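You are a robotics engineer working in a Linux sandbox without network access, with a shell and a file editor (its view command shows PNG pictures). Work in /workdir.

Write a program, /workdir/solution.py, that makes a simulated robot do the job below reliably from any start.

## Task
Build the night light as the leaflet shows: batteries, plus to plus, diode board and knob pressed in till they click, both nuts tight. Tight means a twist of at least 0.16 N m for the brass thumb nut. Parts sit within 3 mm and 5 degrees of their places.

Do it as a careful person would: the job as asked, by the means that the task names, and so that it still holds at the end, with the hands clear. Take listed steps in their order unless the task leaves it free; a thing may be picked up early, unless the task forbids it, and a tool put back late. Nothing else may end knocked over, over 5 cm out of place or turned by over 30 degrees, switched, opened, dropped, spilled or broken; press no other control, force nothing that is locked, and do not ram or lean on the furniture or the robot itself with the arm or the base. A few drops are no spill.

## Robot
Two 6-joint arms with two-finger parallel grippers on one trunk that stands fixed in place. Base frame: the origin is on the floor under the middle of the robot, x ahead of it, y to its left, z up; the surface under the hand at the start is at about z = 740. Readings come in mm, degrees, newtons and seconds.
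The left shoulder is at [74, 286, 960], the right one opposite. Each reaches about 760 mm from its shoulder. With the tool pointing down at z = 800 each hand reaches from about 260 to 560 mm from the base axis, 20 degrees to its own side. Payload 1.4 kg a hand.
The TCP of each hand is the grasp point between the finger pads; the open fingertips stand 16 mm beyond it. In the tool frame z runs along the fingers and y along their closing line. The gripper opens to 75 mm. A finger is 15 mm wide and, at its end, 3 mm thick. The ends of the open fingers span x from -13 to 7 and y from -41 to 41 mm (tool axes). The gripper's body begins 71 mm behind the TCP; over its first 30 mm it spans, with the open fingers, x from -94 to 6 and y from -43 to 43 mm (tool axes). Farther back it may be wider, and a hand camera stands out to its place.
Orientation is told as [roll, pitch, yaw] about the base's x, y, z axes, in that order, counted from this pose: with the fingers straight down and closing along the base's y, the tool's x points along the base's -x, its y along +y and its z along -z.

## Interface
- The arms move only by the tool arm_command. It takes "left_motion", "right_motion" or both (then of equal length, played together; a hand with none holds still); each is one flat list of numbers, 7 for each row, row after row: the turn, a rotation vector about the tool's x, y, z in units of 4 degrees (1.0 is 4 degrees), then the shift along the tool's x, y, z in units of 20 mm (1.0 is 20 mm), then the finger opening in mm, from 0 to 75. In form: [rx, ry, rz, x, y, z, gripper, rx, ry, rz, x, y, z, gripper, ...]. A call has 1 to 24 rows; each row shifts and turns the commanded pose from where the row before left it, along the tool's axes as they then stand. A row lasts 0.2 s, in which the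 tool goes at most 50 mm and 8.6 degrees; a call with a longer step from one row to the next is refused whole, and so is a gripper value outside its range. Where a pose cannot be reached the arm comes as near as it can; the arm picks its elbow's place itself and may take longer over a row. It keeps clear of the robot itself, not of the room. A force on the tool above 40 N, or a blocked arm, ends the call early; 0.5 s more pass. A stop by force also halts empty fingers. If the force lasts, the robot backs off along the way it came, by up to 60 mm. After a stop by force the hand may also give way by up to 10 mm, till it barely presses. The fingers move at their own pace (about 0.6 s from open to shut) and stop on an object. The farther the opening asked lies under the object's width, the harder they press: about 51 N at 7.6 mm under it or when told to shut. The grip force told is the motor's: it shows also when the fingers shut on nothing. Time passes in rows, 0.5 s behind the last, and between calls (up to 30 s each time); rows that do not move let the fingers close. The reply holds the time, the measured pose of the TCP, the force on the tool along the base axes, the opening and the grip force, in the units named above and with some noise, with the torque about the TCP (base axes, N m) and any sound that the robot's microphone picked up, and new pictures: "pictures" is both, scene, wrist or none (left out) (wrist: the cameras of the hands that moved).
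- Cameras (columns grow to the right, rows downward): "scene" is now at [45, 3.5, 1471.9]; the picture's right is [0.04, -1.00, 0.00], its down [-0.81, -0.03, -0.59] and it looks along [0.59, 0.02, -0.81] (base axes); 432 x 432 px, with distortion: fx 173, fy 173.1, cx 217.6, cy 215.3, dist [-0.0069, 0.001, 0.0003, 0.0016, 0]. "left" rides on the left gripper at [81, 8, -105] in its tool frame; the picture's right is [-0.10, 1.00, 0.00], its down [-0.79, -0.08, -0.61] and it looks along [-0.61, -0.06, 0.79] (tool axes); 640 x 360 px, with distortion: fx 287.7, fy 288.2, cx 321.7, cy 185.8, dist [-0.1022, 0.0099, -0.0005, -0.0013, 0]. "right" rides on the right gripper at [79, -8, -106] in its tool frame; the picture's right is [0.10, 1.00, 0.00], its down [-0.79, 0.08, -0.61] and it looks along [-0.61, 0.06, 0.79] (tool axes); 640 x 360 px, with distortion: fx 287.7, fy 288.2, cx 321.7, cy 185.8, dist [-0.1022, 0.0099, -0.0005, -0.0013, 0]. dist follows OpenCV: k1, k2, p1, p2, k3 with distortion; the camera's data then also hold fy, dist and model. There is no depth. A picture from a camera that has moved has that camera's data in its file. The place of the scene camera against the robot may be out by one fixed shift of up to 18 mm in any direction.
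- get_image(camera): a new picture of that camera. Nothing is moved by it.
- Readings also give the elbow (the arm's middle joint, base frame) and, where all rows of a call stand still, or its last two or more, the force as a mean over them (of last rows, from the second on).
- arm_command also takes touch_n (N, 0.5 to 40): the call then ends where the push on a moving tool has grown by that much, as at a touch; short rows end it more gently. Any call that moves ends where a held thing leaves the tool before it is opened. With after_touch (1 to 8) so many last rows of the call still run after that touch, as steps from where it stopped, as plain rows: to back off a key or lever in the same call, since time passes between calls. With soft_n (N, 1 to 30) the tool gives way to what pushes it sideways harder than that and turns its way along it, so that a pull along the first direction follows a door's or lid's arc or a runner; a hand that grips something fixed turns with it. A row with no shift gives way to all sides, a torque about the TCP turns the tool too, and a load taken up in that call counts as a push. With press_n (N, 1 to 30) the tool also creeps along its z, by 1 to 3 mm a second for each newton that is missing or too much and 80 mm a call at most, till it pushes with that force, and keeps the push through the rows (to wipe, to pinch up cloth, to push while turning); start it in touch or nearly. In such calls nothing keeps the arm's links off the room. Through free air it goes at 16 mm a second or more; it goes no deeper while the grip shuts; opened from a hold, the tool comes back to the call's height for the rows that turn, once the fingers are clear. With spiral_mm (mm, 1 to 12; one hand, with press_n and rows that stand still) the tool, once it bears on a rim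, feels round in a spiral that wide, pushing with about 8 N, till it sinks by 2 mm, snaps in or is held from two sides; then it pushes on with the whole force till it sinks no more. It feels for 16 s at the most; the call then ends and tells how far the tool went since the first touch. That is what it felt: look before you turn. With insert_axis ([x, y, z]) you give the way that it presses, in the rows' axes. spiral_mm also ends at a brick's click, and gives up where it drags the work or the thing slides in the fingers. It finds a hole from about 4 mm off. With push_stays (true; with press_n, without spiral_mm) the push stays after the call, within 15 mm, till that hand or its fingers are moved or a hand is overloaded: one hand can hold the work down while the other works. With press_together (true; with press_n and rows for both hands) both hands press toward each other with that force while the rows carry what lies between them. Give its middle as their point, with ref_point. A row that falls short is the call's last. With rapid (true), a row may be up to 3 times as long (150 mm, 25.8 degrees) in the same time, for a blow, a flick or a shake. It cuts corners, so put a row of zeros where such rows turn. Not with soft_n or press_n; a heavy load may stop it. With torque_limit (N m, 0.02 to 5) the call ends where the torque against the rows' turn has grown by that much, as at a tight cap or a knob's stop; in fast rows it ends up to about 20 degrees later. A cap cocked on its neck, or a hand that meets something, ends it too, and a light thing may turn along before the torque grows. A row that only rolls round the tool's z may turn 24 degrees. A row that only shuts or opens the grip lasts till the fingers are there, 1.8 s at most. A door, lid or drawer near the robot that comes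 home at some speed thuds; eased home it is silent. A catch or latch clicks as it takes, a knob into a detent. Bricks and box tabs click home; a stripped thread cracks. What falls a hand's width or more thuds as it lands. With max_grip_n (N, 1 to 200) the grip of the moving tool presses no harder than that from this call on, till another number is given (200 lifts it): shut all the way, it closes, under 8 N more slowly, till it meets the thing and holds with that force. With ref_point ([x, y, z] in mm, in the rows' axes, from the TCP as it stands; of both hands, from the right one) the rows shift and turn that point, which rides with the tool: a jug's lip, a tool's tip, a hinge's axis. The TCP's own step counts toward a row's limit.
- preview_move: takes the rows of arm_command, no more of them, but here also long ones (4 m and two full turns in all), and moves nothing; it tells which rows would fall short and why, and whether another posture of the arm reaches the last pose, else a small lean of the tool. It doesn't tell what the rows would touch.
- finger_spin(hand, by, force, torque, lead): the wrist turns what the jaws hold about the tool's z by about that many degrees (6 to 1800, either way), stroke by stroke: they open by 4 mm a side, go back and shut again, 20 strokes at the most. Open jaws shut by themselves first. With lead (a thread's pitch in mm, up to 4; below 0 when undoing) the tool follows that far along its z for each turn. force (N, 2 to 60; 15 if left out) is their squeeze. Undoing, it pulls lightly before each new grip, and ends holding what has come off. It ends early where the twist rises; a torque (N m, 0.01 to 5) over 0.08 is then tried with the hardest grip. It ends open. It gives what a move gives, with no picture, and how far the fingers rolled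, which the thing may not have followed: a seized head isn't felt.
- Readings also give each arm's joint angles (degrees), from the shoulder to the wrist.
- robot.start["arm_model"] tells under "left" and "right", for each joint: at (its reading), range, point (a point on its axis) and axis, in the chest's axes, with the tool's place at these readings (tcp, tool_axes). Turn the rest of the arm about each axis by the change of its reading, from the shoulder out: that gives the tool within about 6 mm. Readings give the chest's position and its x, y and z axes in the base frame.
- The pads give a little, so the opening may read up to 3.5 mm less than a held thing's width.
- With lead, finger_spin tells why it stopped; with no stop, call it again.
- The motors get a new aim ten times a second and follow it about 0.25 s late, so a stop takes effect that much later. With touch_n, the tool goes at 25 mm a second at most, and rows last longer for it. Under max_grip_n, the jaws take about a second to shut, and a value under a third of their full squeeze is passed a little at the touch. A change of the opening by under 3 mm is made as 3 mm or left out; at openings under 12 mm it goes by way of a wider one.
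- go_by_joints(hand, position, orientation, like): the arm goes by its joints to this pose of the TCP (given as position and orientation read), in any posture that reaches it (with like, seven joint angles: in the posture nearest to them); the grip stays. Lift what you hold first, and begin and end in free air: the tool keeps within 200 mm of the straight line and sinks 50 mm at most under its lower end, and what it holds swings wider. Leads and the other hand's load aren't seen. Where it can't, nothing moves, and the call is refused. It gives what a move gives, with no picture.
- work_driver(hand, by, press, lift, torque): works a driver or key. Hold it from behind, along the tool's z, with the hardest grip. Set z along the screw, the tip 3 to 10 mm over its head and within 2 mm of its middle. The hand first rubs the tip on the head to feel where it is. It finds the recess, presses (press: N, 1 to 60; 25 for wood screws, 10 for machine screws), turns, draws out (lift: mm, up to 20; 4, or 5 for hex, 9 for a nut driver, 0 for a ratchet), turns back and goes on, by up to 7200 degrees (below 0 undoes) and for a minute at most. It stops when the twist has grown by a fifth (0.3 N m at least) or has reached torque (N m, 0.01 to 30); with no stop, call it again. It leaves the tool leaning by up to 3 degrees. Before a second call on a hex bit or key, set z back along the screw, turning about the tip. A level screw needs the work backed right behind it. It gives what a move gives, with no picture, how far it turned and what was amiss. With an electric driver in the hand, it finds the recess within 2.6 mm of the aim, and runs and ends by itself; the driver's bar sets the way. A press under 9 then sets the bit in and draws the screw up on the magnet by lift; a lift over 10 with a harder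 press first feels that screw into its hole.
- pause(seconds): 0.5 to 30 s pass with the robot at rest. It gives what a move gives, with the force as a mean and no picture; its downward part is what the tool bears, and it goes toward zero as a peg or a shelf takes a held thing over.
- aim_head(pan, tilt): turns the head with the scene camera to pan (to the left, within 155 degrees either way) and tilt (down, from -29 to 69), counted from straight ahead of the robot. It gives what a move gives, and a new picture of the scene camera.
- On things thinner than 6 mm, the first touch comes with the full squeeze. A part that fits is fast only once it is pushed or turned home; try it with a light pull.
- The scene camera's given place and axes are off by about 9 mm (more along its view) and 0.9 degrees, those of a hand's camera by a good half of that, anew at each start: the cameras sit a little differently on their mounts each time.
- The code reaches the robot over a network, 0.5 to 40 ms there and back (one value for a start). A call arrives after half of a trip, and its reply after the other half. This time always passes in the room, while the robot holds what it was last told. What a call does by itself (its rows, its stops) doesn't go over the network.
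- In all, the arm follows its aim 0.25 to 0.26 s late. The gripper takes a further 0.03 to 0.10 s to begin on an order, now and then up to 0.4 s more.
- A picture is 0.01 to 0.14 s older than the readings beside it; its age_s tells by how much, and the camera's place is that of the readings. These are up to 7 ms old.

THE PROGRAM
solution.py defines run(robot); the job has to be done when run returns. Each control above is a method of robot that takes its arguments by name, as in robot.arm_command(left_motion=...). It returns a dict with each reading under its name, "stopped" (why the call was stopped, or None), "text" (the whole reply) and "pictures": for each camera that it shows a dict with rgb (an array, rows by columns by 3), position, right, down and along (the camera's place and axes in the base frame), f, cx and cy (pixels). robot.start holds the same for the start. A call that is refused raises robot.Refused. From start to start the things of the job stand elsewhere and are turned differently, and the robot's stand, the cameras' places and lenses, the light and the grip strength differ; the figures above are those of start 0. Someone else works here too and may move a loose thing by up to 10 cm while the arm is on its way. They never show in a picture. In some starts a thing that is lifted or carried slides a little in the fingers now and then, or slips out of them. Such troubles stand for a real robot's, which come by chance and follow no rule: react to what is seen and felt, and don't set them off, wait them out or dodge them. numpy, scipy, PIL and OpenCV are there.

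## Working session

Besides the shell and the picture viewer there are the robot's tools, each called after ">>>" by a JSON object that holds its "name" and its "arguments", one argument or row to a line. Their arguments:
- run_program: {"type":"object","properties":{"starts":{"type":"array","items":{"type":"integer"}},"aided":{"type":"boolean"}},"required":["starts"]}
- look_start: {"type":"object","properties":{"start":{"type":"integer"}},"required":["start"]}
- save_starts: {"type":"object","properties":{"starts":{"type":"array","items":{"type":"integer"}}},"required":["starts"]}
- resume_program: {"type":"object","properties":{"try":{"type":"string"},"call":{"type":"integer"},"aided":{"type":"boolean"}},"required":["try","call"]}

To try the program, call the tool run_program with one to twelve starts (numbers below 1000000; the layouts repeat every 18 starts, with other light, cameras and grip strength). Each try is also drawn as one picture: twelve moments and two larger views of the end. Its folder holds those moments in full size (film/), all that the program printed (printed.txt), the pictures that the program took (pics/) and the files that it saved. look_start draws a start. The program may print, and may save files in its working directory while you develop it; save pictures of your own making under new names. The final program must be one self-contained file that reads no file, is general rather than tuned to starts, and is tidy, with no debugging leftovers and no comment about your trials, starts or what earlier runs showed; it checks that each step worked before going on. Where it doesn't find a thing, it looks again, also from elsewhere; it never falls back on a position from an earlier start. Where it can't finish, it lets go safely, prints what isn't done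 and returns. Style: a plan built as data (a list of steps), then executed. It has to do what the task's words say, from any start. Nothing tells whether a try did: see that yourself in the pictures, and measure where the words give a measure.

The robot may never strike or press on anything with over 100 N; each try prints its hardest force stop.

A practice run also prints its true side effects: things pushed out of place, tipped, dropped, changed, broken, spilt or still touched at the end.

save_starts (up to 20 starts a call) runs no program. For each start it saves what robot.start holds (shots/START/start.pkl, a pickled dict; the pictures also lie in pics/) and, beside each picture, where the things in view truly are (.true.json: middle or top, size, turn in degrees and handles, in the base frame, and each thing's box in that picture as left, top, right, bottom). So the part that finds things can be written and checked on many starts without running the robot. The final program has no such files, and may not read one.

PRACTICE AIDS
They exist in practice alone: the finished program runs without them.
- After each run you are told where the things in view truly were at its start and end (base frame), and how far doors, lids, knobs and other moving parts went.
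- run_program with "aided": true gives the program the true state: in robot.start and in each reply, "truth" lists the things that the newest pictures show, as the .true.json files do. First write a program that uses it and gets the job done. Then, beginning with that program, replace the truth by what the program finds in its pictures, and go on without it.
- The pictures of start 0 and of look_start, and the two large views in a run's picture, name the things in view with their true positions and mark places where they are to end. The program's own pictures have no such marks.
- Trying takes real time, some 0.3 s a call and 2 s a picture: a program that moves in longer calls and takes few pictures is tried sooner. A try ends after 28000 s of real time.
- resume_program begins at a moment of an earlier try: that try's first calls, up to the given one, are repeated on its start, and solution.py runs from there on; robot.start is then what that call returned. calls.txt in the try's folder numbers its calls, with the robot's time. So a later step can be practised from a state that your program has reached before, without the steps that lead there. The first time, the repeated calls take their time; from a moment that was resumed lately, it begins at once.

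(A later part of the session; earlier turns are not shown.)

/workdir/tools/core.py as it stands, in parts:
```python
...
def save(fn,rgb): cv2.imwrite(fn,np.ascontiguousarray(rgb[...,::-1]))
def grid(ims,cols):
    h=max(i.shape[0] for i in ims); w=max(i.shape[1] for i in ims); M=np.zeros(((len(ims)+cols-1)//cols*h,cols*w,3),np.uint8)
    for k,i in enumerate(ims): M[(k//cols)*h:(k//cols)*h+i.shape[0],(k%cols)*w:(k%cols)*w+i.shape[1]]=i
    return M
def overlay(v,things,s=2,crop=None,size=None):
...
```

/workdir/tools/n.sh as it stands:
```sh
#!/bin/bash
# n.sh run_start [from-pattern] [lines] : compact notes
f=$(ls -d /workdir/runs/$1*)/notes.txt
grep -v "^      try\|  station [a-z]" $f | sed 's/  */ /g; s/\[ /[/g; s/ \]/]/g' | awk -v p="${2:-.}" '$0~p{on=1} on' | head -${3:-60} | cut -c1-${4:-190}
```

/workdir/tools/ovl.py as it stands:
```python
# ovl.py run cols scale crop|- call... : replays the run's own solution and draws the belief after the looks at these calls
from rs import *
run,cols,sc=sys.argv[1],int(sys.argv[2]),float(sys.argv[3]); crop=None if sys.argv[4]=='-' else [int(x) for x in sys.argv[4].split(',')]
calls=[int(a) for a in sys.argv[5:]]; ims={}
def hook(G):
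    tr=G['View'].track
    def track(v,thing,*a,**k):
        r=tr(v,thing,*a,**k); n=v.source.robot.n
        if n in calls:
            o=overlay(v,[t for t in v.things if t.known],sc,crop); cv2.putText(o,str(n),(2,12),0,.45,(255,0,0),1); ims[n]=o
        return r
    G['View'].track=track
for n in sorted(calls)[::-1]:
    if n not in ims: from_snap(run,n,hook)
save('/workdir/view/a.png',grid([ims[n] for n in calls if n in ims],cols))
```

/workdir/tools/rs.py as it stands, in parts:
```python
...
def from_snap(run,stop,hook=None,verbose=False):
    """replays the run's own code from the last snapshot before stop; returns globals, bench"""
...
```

View /workdir/view/a.png

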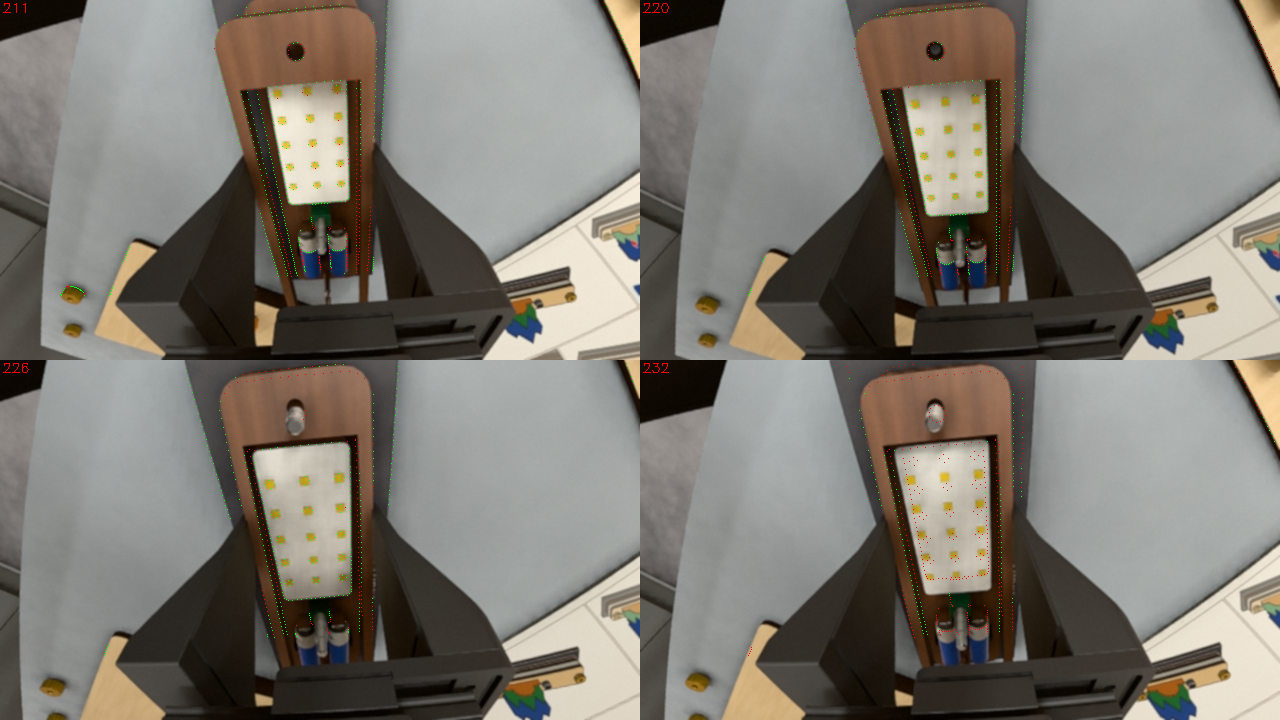

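```bash
cd /workdir && tools/n.sh 039_start223 "== top plate try 0" 400 150 | grep -v "steer\|sunk\|rubbed" | head -120
```

```text
== top plate try 0 call 557 t 1110
 station 205 [368.2 150. 743. 0. 0. -90.] 62.3 66.3
 top plate: left cost 3.0 final True gap 8.0 tool [68.5 0. 18.3 0. -0. 180.] goal [344.9 429.03 777.13 1.7 -0.29 -147.07]
 [559l] top plate True 0.99/386/1.6 slip 0 
 [560l] top plate True 0.92/328/1.9 slip 0 
 grasp err [0.36 -0.82 1.05 -0.08 0.01 -0.16]
 [564l] top plate True 0.81/230/1.1 slip 0 
 in hand [-1.11 -0.13 -0.59 -0.34 0.18 0.03] 57.2 [-0.1, -0.9, -2.6]
 [566l] base True 0.81/43/2.4 slip 0.25 
 [566l] top plate True 0.70/199/0.8 slip 0 
 [570l] base True 0.85/58/2.3 slip 0 
 [570l] top plate True 0.81/229/0.8 slip 0 
 [578l] base True 0.82/53/1.2 slip 0 
 [578l] top plate True 0.84/238/0.8 slip 0 
 [584l] base True 0.83/55/0.7 slip 0 
 [584l] top plate True 0.81/230/0.8 slip 0 
 hover [-4.49 0.64 25.74] 5.291002675547247 [-24. 16. 126. 36. 88. 7.] [-0.11 -0.84 -0.32 -0.11 -0.07 -0.03]
 [587l] base True 0.88/63/0.8 slip 0 
 [587l] top plate True 0.82/232/2.3 slip 0 
 landed [0. 0.] [-2.78 0.36 19.42] -1.0303397204264684 
 [593l] base True 0.85/66/1.3 slip 0 
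 [593l] top plate True 0.80/225/2.3 slip 0 
 [602l] base True 0.77/48/0.9 slip 0 
 [602l] top plate True 0.73/206/2.1 slip 0 
 [606l] base True 0.86/61/1.5 slip 0 
 [606l] top plate True 0.74/210/2.2 slip 0 
 [608l] base True 0.86/59/0.6 slip 0 
 [608l] top plate True 0.73/207/2.2 slip 0 
 hover [-4.17 0.71 26.54] 6.093561976323031 [-24. 16. 125. 37. 88. 8.] [-0.11 -0.69 -0.35 -0.27 -0.07 -0.03]
 [614l] base True 0.76/55/0.5 slip 0 
 [614l] top plate True 0.95/268/0.8 slip 0.25 
 landed [1. -0.36] [1.92 -1. 16.25] -4.195715071293648 
 [619l] base True 0.86/68/2.1 slip 0 
 [619l] top plate True 0.83/233/0.3 slip 0 
 [623l] base True 0.90/70/2.0 slip 0 
 [623l] top plate True 0.82/231/0.4 slip 0 
 [625l] base True 0.89/72/1.3 slip 0 
 [625l] top plate True 0.83/233/0.3 slip 0 
 hover [-3.19 0.81 24.48] 4.03036730764336 [-24. 18. 124. 39. 88. 7.] [-0.11 -0.59 -0.35 -0.13 -0.07 -0.03]
 [628l] base True 0.92/71/1.3 slip 0 
 [628l] top plate True 0.86/238/0.8 slip 0.25 
 landed [0.84 0.14] [-2.58 0.59 21.57] 1.1215914269996574 
 [634l] base True 0.84/42/0.7 slip 0 
 [634l] top plate True 0.85/235/0.2 slip 0 
 [643l] base True 0.84/42/0.6 slip 0 
 [643l] top plate True 0.85/237/0.2 slip 0 
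 [649l] base True 0.85/44/0.5 slip 0 
 [649l] top plate True 0.83/232/0.2 slip 0 
 [655l] base True 0.81/42/0.7 slip 0 
 [655l] top plate True 0.82/229/0.3 slip 0 
 hover [-5.1 0.68 25.6] 5.150400984594626 [-24. 19. 122. 41. 88. 7.] [-0.11 -0.6 -0.35 -0.13 -0.07 -0.03]
 [658l] base True 0.83/39/0.5 slip 0 
 [658l] top plate True 0.85/234/2.5 slip 0 
 landed [-0.44 -0.06] [-3.15 0.41 19.6] -0.8528047707374071 
 [664l] base True 0.84/43/0.4 slip 0 
 [664l] top plate True 0.76/209/2.2 slip 0 
 [673l] base True 0.82/41/0.9 slip 0 
 [673l] top plate True 0.78/214/2.3 slip 0 
 [682l] base True 0.82/40/0.8 slip 0 
 [682l] top plate True 0.81/223/2.4 slip 0 
 [691l] base True 0.86/42/0.7 slip 0 
 [691l] top plate True 0.81/223/2.4 slip 0 
 hover [-3.5 1.12 24.89] 4.438223671465835 [-24. 19. 122. 41. 87. 7.] [-0.11 -0.38 -0.24 -0.13 -0. -0.03]
 [695l] base True 0.81/21/1.3 slip 0 
 [695l] top plate True 0.93/257/2.6 slip 0 
 landed [0.52 0.54] [3.06 -0.64 13.29] -7.155330809937141 
 lowered [1.46 0.03 0.42] [-0.5, 1.7, 6.5]
 [697l] base True 0.87/62/2.3 slip 0 
 [697l] top plate True 0.99/258/1.1 slip 0.25 
 down [-2.09 0.81 7.91 -1.11 -0.14 0.17]
 [700l] base True 0.81/397/4.5 slip 0.25 
 left [0. 0. 0.] 0.0 
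== first nut try 0 call 700 t 1274
 station 205 [368.2 150. 743. 0. 0. -90.] 118.4 59.2
 base: left cost 0.9 final True
 [702l] base True 0.73/342/4.1 slip 0 
 [703l] base True 0.89/308/2.6 slip 0.25 
 grasp err [0.77 0.01 -0.5 -0.24 0.23 -0.17]
 [707l] base True 0.83/203/2.5 slip 0 
 in hand [-1.25 -0.21 0.07 0.94 -0.83 0.82] 57.9 [1.5, 0.1, -11.6]
 [709l] base True 0.81/198/1.5 slip 0 
 [714l] base True 0.75/265/1.4 slip 0 
 nut: right cost 0.5 final True gap 8.0 tool [1.06 1.06 18.8 0. -0. 45.] goal [365.07 47.36 787.64 -0. -0. -89.97]
 [718r] nut True 1.00/76/1.2 slip 0 
 [719r] nut True 0.99/74/1.1 slip 0 
 grasp err [1.96 0.78 1.13 -0.24 0.31 -0.02]
 [723r] nut True 1.00/41/0.5 slip 0 
 in hand [-2.19 0.05 -0.93 0.15 -0.21 0.] 22.7 [0.3, 0.2, -1.6]
 [725r] base True 0.62/293/2.5 slip 0 
 [725r] nut True 1.00/40/2.2 slip 0 
 [727r] base True 0.63/280/3.2 slip 0.25 
 [727r] nut True 0.95/38/2.1 slip 0 
 [734r] base True 0.56/255/2.2 slip 0 
 [734r] nut True 0.95/38/1.6 slip 0 
 [737r] base True 0.56/255/1.9 slip 0 
 [737r] nut True 1.00/39/1.5 slip 0 
 [741r] base False 0.54/248/1.7 slip 0 
TROUBLE call 741: the base is not where it was
== first nut try 1 call 741 t 1336
 found base True [363.12 153.24 743.08 0.02 -0.02 -89.89] [1275. 585.]
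 [758r] base True 0.59/280/1.7 slip 0 
 [758r] nut True 1.00/39/4.2 slip 0 
 [760r] base False 0.51/238/1.0 slip 0 
TROUBLE call 760: the base is not where it was
== first nut try 2 call 760 t 1394
 found base True [363.18 153.15 743.08 0.01 -0.02 -89.92] [1301. 484.]
 [777r] base True 0.59/276/1.8 slip 0 
 [777r] nut True 1.00/39/0.7 slip 0.25 
 [779r] base True 0.68/306/3.0 slip 1 
 [779r] nut True 1.00/39/0.5 slip 0 
 [786r] base True 0.56/240/3.5 slip 0 
 [786r] nut True 0.97/37/1.3 slip 0 
 [794r] base True 0.62/278/3.5 slip 0 
 [794r] nut True 1.00/39/1.2 slip 0 
 [798r] base True 0.65/294/1.7 slip 0 
 [798r] nut True 1.00/39/1.3 slip 0 
 hover [-2.91 1.68 15.67] 8.21926315116184 [55. 48. 74. 59. 91. -107.] [0.04 -0. -0.15 0.02 0.21 -0.14]
 [801r] base True 0.64/292/1.6 slip 0 
 [801r] nut True 1.00/39/1.0 slip 0 
 landed [0. 0.] [-2.18 1.26 12.95] 5.497471735338536 
```

```bash
cd /workdir && python3 tools/ovl.py 039_start223 2 1 - 556 557 697 700 714 725; grep -h "    down" runs/03[5-9]*/notes.txt | python3 -c "
import sys,re,numpy as np
R=np.array([[float(x) for x in re.findall(r'-?\d+\.?\d*',l)] for l in sys.stdin])
z=R[:,[2,5]]; m=z.max(1); print(len(m)); print(np.histogram(m,[-20,-3,-1,1,2,3,4,5,6,7,9,15,50])); print(R[m>3].round(1))"
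```

```text
285
(array([  0,   1, 181,  74,  14,   4,   2,   1,   0,   1,   3,   4]), array([-20,  -3,  -1,   1,   2,   3,   4,   5,   6,   7,   9,  15,  50]))
[[-0.3  0.4  2.1 -0.2  0.4  3.7]
 [ 0.7 -0.6  3.9  0.2 -0.8  2.4]
 [ 0.1 -0.2  3.  -0.3 -0.3  4.1]
 [-0.2 -0.6 10.1  0.9 -0.2 11.8]
 [ 0.7 -0.2  1.5  0.5  0.6  4.3]
 [-0.6 -0.   3.7 -0.4 -0.1  0.9]
 [ 0.2 -0.6 10.5  0.2 -0.6 11.4]
 [-0.3 -1.2 10.1  0.2 -1.  11.1]
 [ 0.4 -0.4 22.8  0.7 -1.5  2. ]
 [ 1.2 -2.6 15.1  1.2 -2.5 16.8]
 [-0.2  0.2  5.3 -0.6  0.1  3.1]
 [-0.8 -1.   2.   0.2 -0.3 22.9]
 [ 0.3 -1.1  2.8  0.2 -1.1  3.3]
 [ 2.   1.  33.6  1.9 -1.4  6.8]
 [-2.1  0.8  7.9 -1.1 -0.1  0.2]]
```

View /workdir/view/a.png

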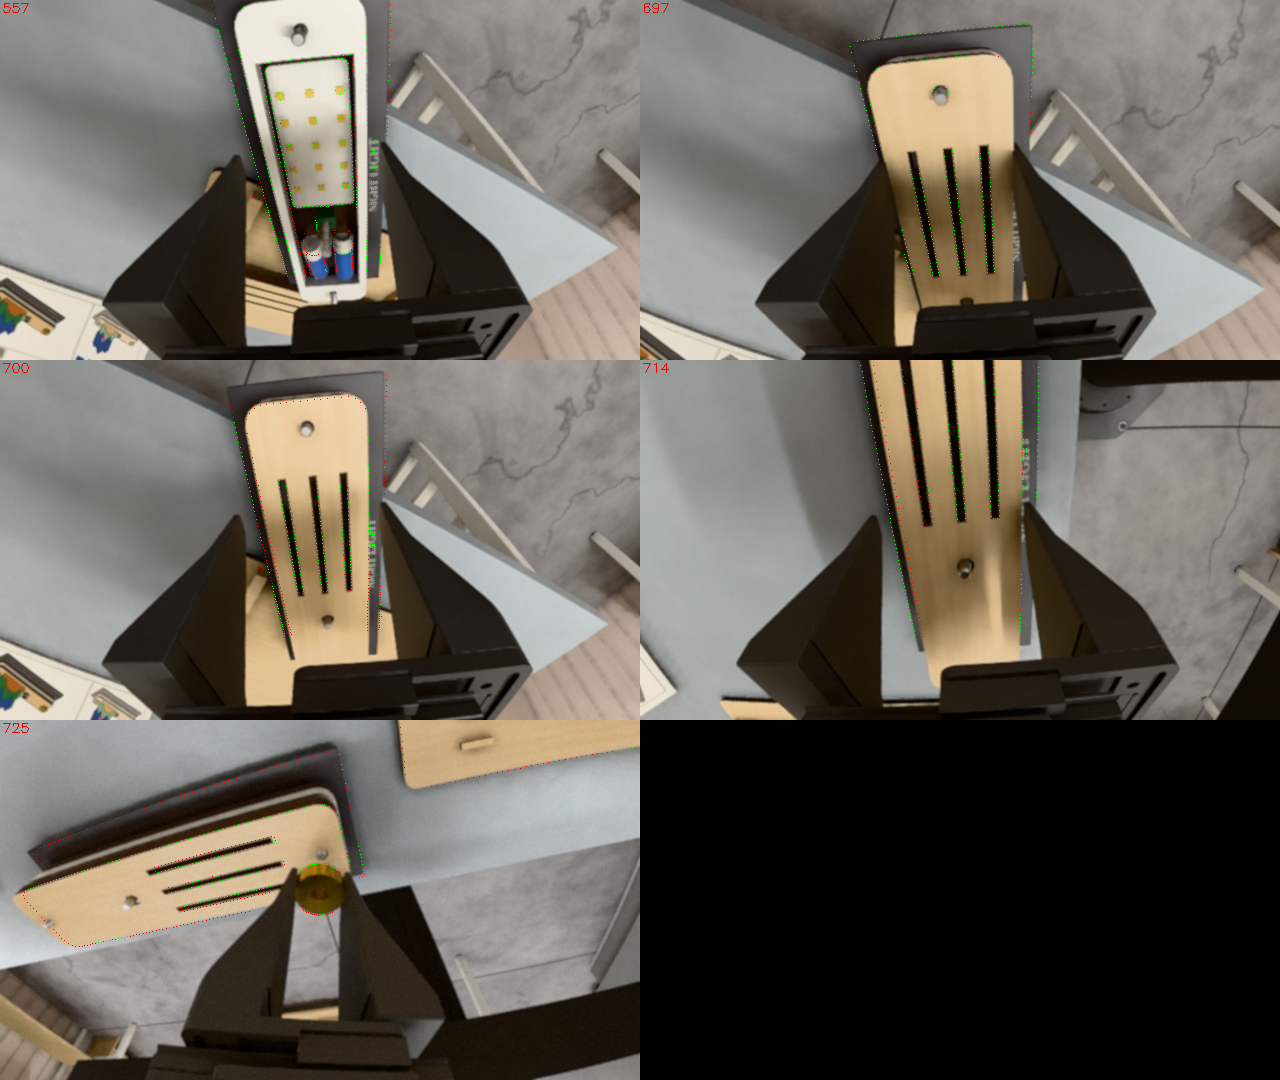

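```bash
cd /workdir && tools/n.sh 039_start218 "." 75 170; echo ...; tools/n.sh 039_start218 "== second nut try 0" 45 170
```

```text
== first battery, plus to plus try 0 call 0 t 0
 [4l] hand True 0.59/65/2.5 slip 0 
 [6l] hand False 0.16/18/0.7 slip 0 
 [23r] hand True 1.00/110/1.1 slip 0 
 [25r] hand True 0.74/81/1.8 slip 0 
 found base True [338.37 89.41 743.03 0.04 0.03 -136.64] [2409. 549.]
 found pane board True [350.42 -245.91 740.01 -0.01 0.04 -88.99] [1352. 190.]
 found frame board True [321.19 395.51 740.04 -0.05 0.03 -88.12] [950. 421.]
 found top plate True [322.05 394.8 756.49 -0.12 0.1 -88.31] [2327. 102.]
 found walnut frame True [209.77 489.96 750.92 8.94 -10.36 -82.55] [1457. 268.]
 found white frame True [430.33 439.54 752.25 3.41 1.71 -71.46] [2003. 144.]
 found orange pane True [371.04 -180.99 745.98 0.27 -0.37 -89.59] [287. 38.]
 found green pane True [446.89 -308.12 746.14 -0.15 0.28 -89.52] [586. 48.]
 found blue pane True [445.86 -180.5 746.14 -0.26 0.01 -89.88] [510. 123.]
 found diode board True [216.35 -300.28 745.49 0.53 -6.36 -6.46] [539. 6.]
 found battery True [241.93 -206.74 753.06 0.07 -0.01 160.37] [227. 32.]
 found battery True [269.11 -72.68 747.03 -0. 0. 2.29] [411. 53.]
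 found nut True [512. -278.9 739.94 0. -0.1 0.09] [356. 13.]
 found nut True [329.68 -283.24 745.84 -1.14 -0.22 0.66] [395. 33.]
 found knob True [218.31 -154.54 745.16 0.07 -28.28 -0.2] [360. 11.]
 found frame board True [323.03 396.91 740.01 -0.04 0.03 -88.27] [921. 235.]
 station 203 [348. 50. 743. 0. 0. 120.] 88.7 82.5
 base: left cost 0.0 final True
 [42l] base True 0.90/370/4.6 slip 0 
 [43l] base True 0.92/332/4.1 slip 0 
 steer 0 miss 1.30 [0. 0. 0. -0.25 0.21 0.]
 grasp err [0.94 -0.18 -0.18 0.45 0.18 0.11]
TROUBLE call 46: the fingers have not closed on the base
== first battery, plus to plus try 1 call 46 t 125
 found base True [344.86 93.25 743.03 -0.02 -0.05 -136.84] [1523. 183.]
 station 203 [348. 50. 743. 0. 0. -60.] 84.1 80.1
 base: left cost 0.0 final True
 [59l] base True 0.66/257/1.1 slip 0 
 [60l] base True 0.61/214/1.6 slip 0 
 steer 0 miss 2.39 [0. 0. 0. -0.29 -0.63 0.]
 grasp err [1.04 -0.52 -0.52 0.11 -0.01 -0.17]
TROUBLE call 63: the fingers have not closed on the base
== first battery, plus to plus try 2 call 63 t 166
 found base True [346.3 94.61 743.03 -0.03 -0.03 -136.6] [1399. 324.]
 station 203 [348. 50. 743. 0. 0. -60.] 88.4 85.3
 base: right cost 0.9 final True
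 [78r] base True 0.93/351/4.4 slip 0 
 [81r] base True 0.93/328/2.2 slip 0 
 steer 0 miss 2.04 [0. 0. 0. 0.41 -0.26 0.]
 grasp err [-0.77 -0.52 -1.23 -0.09 0.05 0.11]
 [87r] base True 0.94/232/1.0 slip 0 
 in hand [1.45 0.01 0.81 -0.17 -0.26 -0.08] 57.6 [-0.2, 0.4, -10.1]
 [89r] base True 0.92/227/0.6 slip 0 
 [94r] base True 0.88/305/1.0 slip 0 
 battery: right cost 12.9 final False gap 8.0 tool [0. -1.5 12.3 -0. -0. -90.] goal [472. -75. 747. 0. 0. -150.]
 [96r] battery True 0.93/69/1.0 slip 0 
 [97r] battery True 0.87/67/1.4 slip 0 
 steer 1 miss 1.31 [0. 0. 0. -0.27 -0.15 0.]
 grasp err [0.96 0.82 0.82 -0.03 0.04 0.02]
 [102r] battery True 0.80/41/0.3 slip 0 
 in hand [-0.82 -0.08 -0.86 0.01 0.05 -0.03] 49.2 [-1.1, 0.6, -3.2]
 [105r] battery True 0.80/41/0.5 slip 0 
 [110r] battery True 0.95/73/0.5 slip 0 
 battery: right cost 4.3 final True gap 8.0 tool [-11.65 -0. 13.75 15.69 -0. 179.32] goal [325.99 107.67 768.12 0. 0. -60.12]
 [112r] battery True 0.89/67/1.4 slip 0 
 [113r] battery True 0.88/65/0.9 slip 0 
 steer 0 miss 1.37 [0. 0. 0. 0.22 0.29 0.]
 grasp err [-0.74 0.21 0.52 -0. -0.09 -0.07]
 [119r] battery True 0.67/32/4.0 slip 0 
 in hand [0.93 -0.01 -0.26 -0.08 1.7 -0.39] 12.9 [0.7, -0.6, -1.8]
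 [121r] base True 0.94/204/0.8 slip 0 
 [121r] battery True 0.90/44/2.0 slip 0 
 [123r] base True 0.93/199/1.1 slip 0 
 [123r] battery True 0.92/45/1.7 slip 0 
 steer 3 miss 0.20 [0. 0.95 0. -0.01 0.06 -0.01]
 [127r] base True 0.93/200/1.6 slip 0 
 [127r] battery True 0.96/47/1.8 slip 0 
 steer 0 miss 0.47 [0. 0.92 0. 0.02 -0.14 -0.05]
 hover [-1.12 2.67 18.04] 7.741929426047136 [58. 60. 54. 62. 81. -57.] [-0.32 -0.54 -0.18 -0.02 0.02 -0.01]
 sunk [0.51 -0.85 6.47] -3.833298467901045 [-3.9, -4.2, 0.2]
...
== second nut try 0 call 494 t 838
 station 259 [323. 25. 743. 0. 0. 150.] 29.8 29.9
 nut: right cost 7.6 final False gap 8.0 tool [1.5 0. 18.8 0. 0. 0.] goal [301.55 -75. 740. 0. 0. 120.]
 [497r] nut True 0.99/74/1.1 slip 0 
 [498r] nut True 0.89/68/1.1 slip 0 
 steer 0 miss 0.96 [0. 0. 0. 0.2 -0.1 0.]
 grasp err [1.12 0.17 0.38 0.03 0.09 0.05]
 [502r] nut True 1.00/40/0.3 slip 0 
 in hand [-0.95 0.07 -0.19 -0.01 -0.17 0.] 22.5 [0.1, 0.1, -3.6]
 [504r] nut True 1.00/40/0.2 slip 0 
 [509r] nut True 0.80/60/0.3 slip 0 
 nut: left cost 0.5 final True gap 8.0 tool [-0.75 1.3 18.8 0. -0. 120.] goal [294.26 136.95 787.55 0.02 -0.04 -58.56]
 [515l] nut True 0.93/70/2.6 slip 0 
 [517l] nut True 0.89/66/1.0 slip 0 
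 steer 0 miss 2.75 [0. 0. 0. 0.11 -0.85 0.]
 grasp err [1.48 2.87 -1. -0.25 -0. -0.26]
 [522l] nut False None 1.00/53/5.4
TROUBLE call 522: the nut does not sit in the hand as it should
== second nut try 1 call 522 t 895
 [525l] nut False None 1.00/53/5.5
 [530l] nut True 0.96/73/1.2 slip 0 
 station 201 [323. 25. 743. 0. 0. 150.] 24.6 31.7
 nut: left cost 0.5 final True gap 8.0 tool [1.5 0. 18.8 0. 0. 0.] goal [294.41 136.98 787.59 0.03 -0.04 -58.56]
 [532l] nut True 0.92/68/2.9 slip 0 
 [533l] nut True 0.91/67/1.1 slip 0 
 steer 0 miss 0.88 [0. 0. 0. 0.19 -0.04 0.]
 grasp err [0.99 -0.77 1.8 0.26 0.22 -0.3]
 [539l] nut False 0.39/16/3.0 slip 0 
TROUBLE call 539: the nut does not sit in the hand as it should
== second nut try 2 call 539 t 925
 [542l] nut False None 0.90/45/5.4
 [547l] nut True 1.00/76/1.1 slip 0 
 station 193 [323. 25. 743. 0. 0. 150.] 24.6 31.7
 nut: left cost 0.5 final True gap 8.0 tool [0.75 -1.3 18.8 -0. -0. -60.] goal [294.59 136.76 787.63 0.03 -0.04 -58.55]
 [549l] nut True 0.88/67/1.7 slip 0 
 [550l] nut True 0.89/68/1.7 slip 0 
 steer 0 miss 2.09 [0. 0. 0. -0.02 0.66 0.]
 grasp err [-0.57 0.38 0.04 -0.1 0.05 0.34]
 [555l] nut False None 0.83/44/5.2
TROUBLE call 555: the nut does not sit in the hand as it should
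== second nut try 3 call 555 t 952
 [558l] nut False None 0.91/48/5.4
 [563l] nut True 0.97/74/0.8 slip 0 
 [566l] hand False 0.17/19/0.3 slip 0 
 [568l] hand False 0.12/13/0.2 slip 0 
```

```bash
cd /workdir && cat tools/rs.py; sed -n 1,60p tools/core.py; grep -h "hand True\|hand False" runs/03[5-9]*/notes.txt | awk '{split($4,a,"/"); print int(a[1]*10)/10, $3}' | sort | uniq -c
```

```text
from core import *
import core, io, contextlib as _c
Z=open('/workdir/src/z_debug.py').read(); ZS=Z[Z.index('SNAPS = {}'):Z.index('class Recorder')]
def rundir(run): return glob.glob('/workdir/runs/'+run+'*')[0]
def from_snap(run,stop,hook=None,verbose=False):
    """replays the run's own code from the last snapshot before stop; returns globals, bench"""
    d=rundir(run); G={'__name__':'sol','_pickle':pickle}; exec(compile(open(d+'/solution.py').read().split('# ---- development only')[0],'sol','exec'),G); exec(ZS,G)
    for l in open(d+'/solution.py'):
        if l.startswith('PLAN[:]'): exec(l,G)
    G['note']=(lambda *a:print(*a,file=sys.stderr)) if verbose else (lambda *a:None); G['CALLS']=[0]; G['sounds']=lambda a:''; G['snapshot']=lambda *a:None
    G['truth']=lambda b,a,p:(a.reply.get('pictures') or a.play([a.command],picture=True)) and '' if b.robot.log[0][2].get('truth') else ''
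    if hook: hook(G)
    start,snaps=pickle.load(open(d+'/snaps.pkl','rb')); notes=open(d+'/notes.txt').read()
    import re; firsts=[int(x) for x in re.findall(r'try 0 call (\d+)',notes)]
    call=max(c for c in snaps if c<stop and c in firsts); R=Replay(d,stop); R.n=call
    b,left=G['restore'](R,G['unpack'](start),snaps[call])
    try:
        with _c.redirect_stdout(io.StringIO()): G['execute'](b,list(G['PLAN'])[-left:])
    except EndOfLog: pass
    return G,b,R
def current(run,call):
    """bench of the current source at a snapshot"""
    d=rundir(run); G=vars(core); G['_pickle']=pickle; exec(ZS,G); start,snaps=pickle.load(open(d+'/snaps.pkl','rb')); R=Replay(d); R.n=call
    return G['restore'](R,G['unpack'](start),snaps[call])[0],R
def feed(b,R,to):
    """gives the arms the logged readings up to a call"""
    while R.n<to:
        R.n+=1; n,kw,r=R.log[R.n]
        if isinstance(r,str): continue
        side=kw.get('hand') or kw.get('camera') or ('left' if 'left_motion' in kw else 'right'); a=b.arms[side=='right']
        if n=='get_image': a.reply['pictures']=R.get(R.n)['pictures']
        else: a.reply=R.get(R.n); a.take_reading(a.reply)
    return a
import glob,pickle,sys,time,json
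sys.path.insert(0,'/workdir/tools')
for _f in sorted(glob.glob('/workdir/src/m[0-9]*.py')): exec(compile(open(_f).read(),_f,'exec'))
CALLS=[0]
def note(*a): pass
np.set_printoptions(precision=2,suppress=True,linewidth=200)
def save(fn,rgb): cv2.imwrite(fn,np.ascontiguousarray(rgb[...,::-1]))
def grid(ims,cols):
    h=max(i.shape[0] for i in ims); w=max(i.shape[1] for i in ims); M=np.zeros(((len(ims)+cols-1)//cols*h,cols*w,3),np.uint8)
    for k,i in enumerate(ims): M[(k//cols)*h:(k//cols)*h+i.shape[0],(k%cols)*w:(k%cols)*w+i.shape[1]]=i
    return M
def overlay(v,things,s=2,crop=None,size=None):
    o=cv2.resize(v.rgb,None,fx=s,fy=s,interpolation=cv2.INTER_CUBIC); U=[]
    for t in things:
        rel=inverse(v.source.camera)@t.pose; e=v.visible_edges(t,rel)
        if len(e)==0: continue
        px,n=v.outline(e,rel,0); tg,st=v.snap(px,n,e[:,9:],2); ok=(st>1.5)&(abs(((tg-px)*n).sum(1))<.8); U.append(px)
        for u,k in zip(px,ok): cv2.circle(o,(int((u[0]+.5)*s),int((u[1]+.5)*s)),1 if s>1.6 else 0,(0,255,0) if k else (255,0,0),-1)
    if size and U:
        c=(np.concatenate(U).min(0)+np.concatenate(U).max(0))/2*s; x0=int(np.clip(c[0]-size[0]/2,0,o.shape[1]-size[0])); y0=int(np.clip(c[1]-size[1]/2,0,o.shape[0]-size[1])); o=o[y0:y0+size[1],x0:x0+size[0]]
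    if crop: o=o[int(crop[1]*s):int(crop[3]*s),int(crop[0]*s):int(crop[2]*s)]
    return np.ascontiguousarray(o)
KINDS={'night light base':BASE,'walnut frame':WALNUT_FRAME,'white acrylic frame':WHITE_FRAME,'slotted top plate':TOP,'diode board':DIODE,'dimmer knob':KNOB,'blue battery':BATTERY,'brass thumb nut':NUT,'orange acrylic pane':ORANGE_PANE,'green acrylic pane':GREEN_PANE,'blue acrylic pane':BLUE_PANE}
def truth_pose(t):
    c=t['centre']; n=t['name']
    if n=='night light base': return at(c[0],c[1],743,t['yaw'])
    return at(c[0],c[1],c[2]-(0 if n=='blue battery' else t['size'][2]/2),t['yaw'])
class EndOfLog(BaseException): pass
class Replay:
    class Refused(Exception): pass
    def __init__(s,d,stop=None):
        s.log=pickle.load(open(d+'/log.pkl','rb')); s.n=0; s.stop=stop; s.start=s.get(0)
    def get(s,i):
        r=s.log[i][2]
        if isinstance(r,str): raise s.Refused(r)
        return dict(r,pictures={k:dict(p,rgb=cv2.imdecode(np.frombuffer(p['rgb'],np.uint8),1)) for k,p in r['pictures'].items()})
    def __getattr__(s,name):
        def call(**kw):
            s.n+=1
            if s.n>=len(s.log) or (s.stop and s.n>s.stop): raise EndOfLog()
            if s.log[s.n][0]!=name: print('DIVERGED',s.n,name,s.log[s.n][0]); raise EndOfLog()
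            return s.get(s.n)
        return call
def replay_to(d,stop,hook=None):
    """run the run's own solution.py against its log up to a call; returns its globals and the locals of its frames"""
    d=glob.glob('/workdir/runs/'+d+'*')[0]; G={'__name__':'sol'}; src=open(d+'/solution.py').read().split('# ---- development only')[0]; exec(compile(src,'sol','exec'),G)
    if hook: hook(G)
    R=Replay(d,stop); import io,contextlib; loc={}
    try:
        with contextlib.redirect_stdout(io.StringIO()): G['run'](R)
    except EndOfLog:
        tb=sys.exc_info()[2]
        while tb:
            for k,v in tb.tb_frame.f_locals.items(): loc.setdefault(k,v)
            tb=tb.tb_next
    return G,loc,R
def free_fit(v,thing,sig=(3,3,3,2,2,2)):
    """pose in camera, from this picture alone"""
    B=v.source.belief; P=B.P.copy(); thing.belief.P[thing.slot,thing.slot]+=np.diag(np.array(sig,float)**2); f=v.fit(thing); B.P[:]=P; return f
class Cam:
      7 0 False
      5 0.1 False
      1 0.5 False
      2 0.5 True
     11 0.6 True
     24 0.7 True
     40 0.8 True
    133 0.9 True
     45 1 True
```

```bash
cd /workdir && grep "hand True\|hand False" runs/03[5-9]*/notes.txt | awk '{split($5,a,"/"); if (a[1]<0.7) print}' | sed 's/  */ /g' | cut -c6-90; cat > tools/h1.py <<'E'
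# h1.py run : the hand fits of the first search, drawn
from rs import *
run=sys.argv[1]; ims=[]
def hook(G):
    tr=G['View'].track
    def track(v,thing,*a,**k):
        if thing.name=='hand': ims.append(overlay(v,[thing],1,(100,100,540,360)))
        r=tr(v,thing,*a,**k)
        if thing.name=='hand': ims.append(overlay(v,[thing],1,(100,100,540,360))); print(v.source.side,r,v.source.errors[v.source.MOUNT],v.source.lens,v.source.opening)
        return r
    G['View'].track=track
from_snap(run,26,hook); save('/workdir/view/a.png',grid(ims,2))
E
python3 tools/h1.py 039_start218
```

```text
035_start125/notes.txt: [25r] hand True 0.69/76/1.6 slip 0 
035_start68/notes.txt: [25r] hand True 0.64/70/1.4 slip 0 
035_start68/notes.txt: [553r] hand True 0.58/64/1.5 slip 0 
037_start72/notes.txt: [25r] hand True 0.69/76/1.3 slip 0 
037_start84/notes.txt: [25r] hand True 0.69/76/2.0 slip 0 
037_start85/notes.txt: [4l] hand False 0.54/59/2.5 slip 0 
038_start104/notes.txt: [25r] hand True 0.61/67/1.2 slip 0 
038_start95/notes.txt: [25r] hand True 0.63/69/1.5 slip 0 
038_start98/notes.txt: [25r] hand True 0.65/71/1.8 slip 0 
039_start218/notes.txt: [4l] hand True 0.59/65/2.5 slip 0 
039_start218/notes.txt: [6l] hand False 0.16/18/0.7 slip 0 
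039_start218/notes.txt: [566l] hand False 0.17/19/0.3 slip 0 
039_start218/notes.txt: [568l] hand False 0.12/13/0.2 slip 0 
039_start218/notes.txt: [587r] hand True 0.66/73/1.3 slip 0 
039_start218/notes.txt: [658l] hand False 0.16/18/0.5 slip 0 
039_start218/notes.txt: [660l] hand False 0.11/12/0.5 slip 0 
039_start218/notes.txt: [679r] hand True 0.63/69/1.1 slip 0 
039_start223/notes.txt: [1026r] hand True 0.69/76/0.8 slip 0 
039_start224/notes.txt: [834r] hand True 0.69/76/2.0 slip 0 
```

View /workdir/view/a.png

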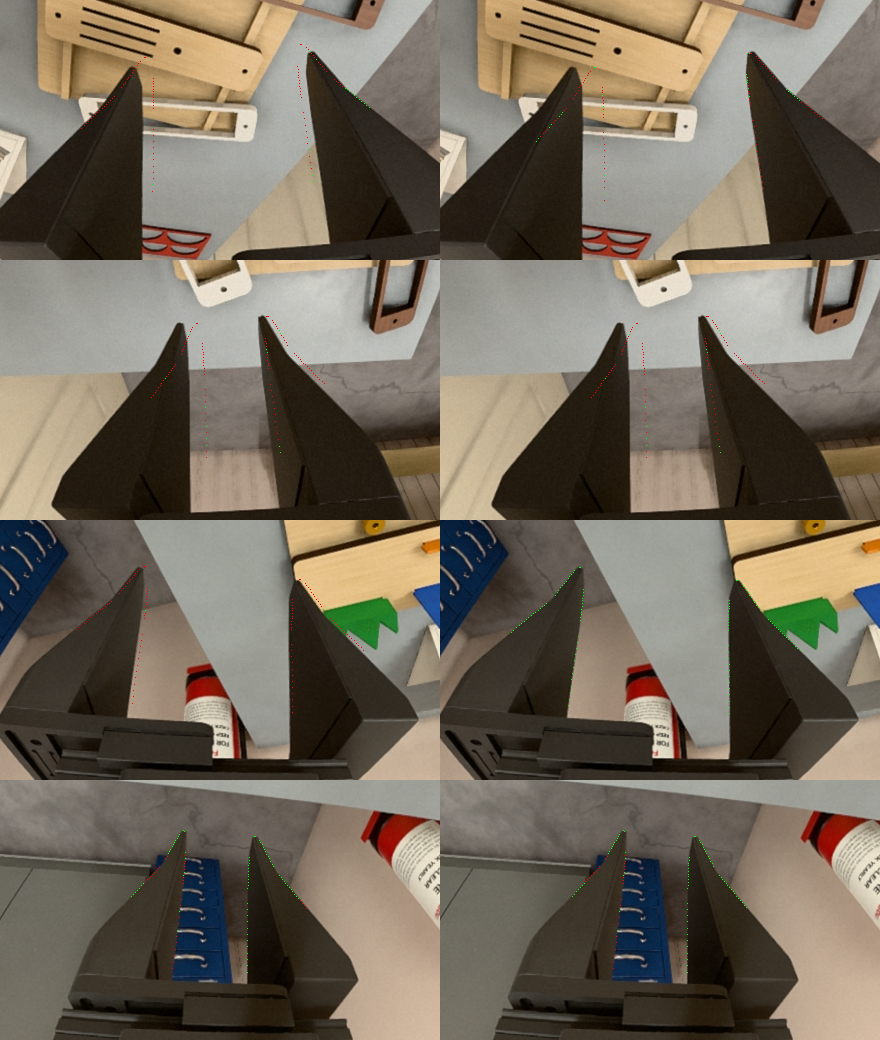

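```bash
cd /workdir && tools/n.sh 039_start224 "== blue pane try 0" 60 170; python3 tools/ovl.py 039_start224 2 1 - 592 593 594 595 596 604
```

```text
== blue pane try 0 call 560 t 943
 blue pane: right cost 2.4 final True gap 8.0 tool [9.35 -0. 106.41 15.69 -0. 179.32] goal [317.3 54.08 770.24 -0.14 -0.04 -93.3]
 [563r] pane board True 1.00/111/0.7 slip 0 
 [563r] blue pane True 1.00/78/2.2 slip 0 
 [564r] pane board True 1.00/104/0.8 slip 0 
 [564r] blue pane True 0.69/59/1.3 slip 0 
 steer 0 miss 2.50 [0. 0. 0. 0.52 0.22 0.]
 grasp err [0.34 1.69 0.49 -0.34 0.03 0.06]
 [569r] pane board True 1.00/111/1.1 slip 0 
 [569r] blue pane True 0.96/67/1.0 slip 0 
 in hand [0.22 0.03 0.29 0.25 -0.77 -0.26] 3.1 [-0.6, -1.0, -1.9]
 [571r] base True 0.95/333/1.8 slip 0 
 [571r] blue pane True 0.99/68/1.2 slip 0 
 [573r] base True 0.96/252/1.6 slip 0 
 [573r] blue pane True 0.97/68/1.0 slip 0 
 steer 5 miss 0.74 [0. 0.59 0. -0.05 0.14 0.09]
 [579r] base True 0.96/251/1.7 slip 0 
 [579r] blue pane True 0.94/66/1.0 slip 0 
 steer 3 miss 0.37 [0. 0.6 0. 0.03 -0.06 0.]
 [583r] base True 0.95/311/1.2 slip 0 
 [583r] blue pane True 0.97/68/1.0 slip 0 
 steer 1 miss 0.26 [0. 0.65 0. 0.04 -0.01 0.01]
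 [585r] base True 0.95/317/1.4 slip 0 
 [585r] blue pane True 0.97/68/1.0 slip 0 
 steer 0 miss 0.41 [0. 0.67 0. -0.02 0.08 0.07]
 hover [-2.56 0.68 25.8] 5.075282927569219 [52. 36. 74. 62. 83. -39.] [0.16 -0.34 -0.55 -0.02 0.13 0.18]
 sunk [0.38 -0.76 15.38] -5.3448419416754405 [-1.2, -2.6, 2.1]
 sunk [1.58 -1.76 9.2] -11.517956377854262 [0.4, -0.9, -0.4]
 [588r] base True 0.97/221/1.5 slip 0 
 [588r] blue pane True 0.96/43/4.5 slip 0 
 landed [0. 0.] [-0.88 -1.98 10.96] -9.76192942464013 
 lowered [-1.67 -1.5 1.89] [-3.4, -6.2, 0.3]
 lowered [-0.83 -1.33 1.72] [-0.1, -1.4, 4.7]
 lowered [-0.65 -1.29 1.54] [-1.2, -3.3, 4.7]
 lowered [-0.42 -2.09 1.03] [-1.2, -1.1, 8.0]
 [593r] base True 0.89/262/1.2 slip 0 
 [593r] blue pane True 0.97/39/3.1 slip 0 
 down [-1.08 3.94 2.73 -0.23 3.9 1.72]
 [596r] base True 0.93/290/0.5 slip 0 
 [596r] blue pane True 0.87/94/3.7 slip 1 
 left [-17.98 -2. 9.2] 10.895708102705532 
TROUBLE call 596: the blue pane does not stand in its slot
== blue pane try 1 call 596 t 990
 blue pane: left cost 2.0 final True gap 8.0 tool [1.5 0. 105.46 0. 0. 0.] goal [317.34 54.25 770.07 -0.18 0.02 -93.28]
 [602l] blue pane True 0.58/53/1.6 slip 1 
 [604l] blue pane False 0.43/50/2.9 slip 0.25 
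TROUBLE call 604: the blue pane is not where it was
== blue pane try 2 call 604 t 1010
 found blue pane False [310.86 60.05 781.64 3.79 9.75 -93.94] [0. 0.]
 [615l] hand False None 1.00/110/6.4
 [617l] hand True 0.93/102/3.8 slip 0 
 [634r] hand True 0.90/99/3.9 slip 0 
 [636r] hand True 0.73/80/2.2 slip 0 
 found blue pane False [310.87 60.13 781.63 3.8 9.75 -93.95] [0. 0.]
 [653l] hand False None 1.00/110/6.0
 [655l] hand True 0.92/101/3.9 slip 0 
 [672r] hand True 0.84/92/3.9 slip 0 
 [674r] hand True 0.71/78/2.7 slip 0 
 found blue pane False [310.88 60.21 781.63 3.81 9.74 -93.95] [0. 0.]
TROUBLE call 687: the blue pane is nowhere to be seen
```

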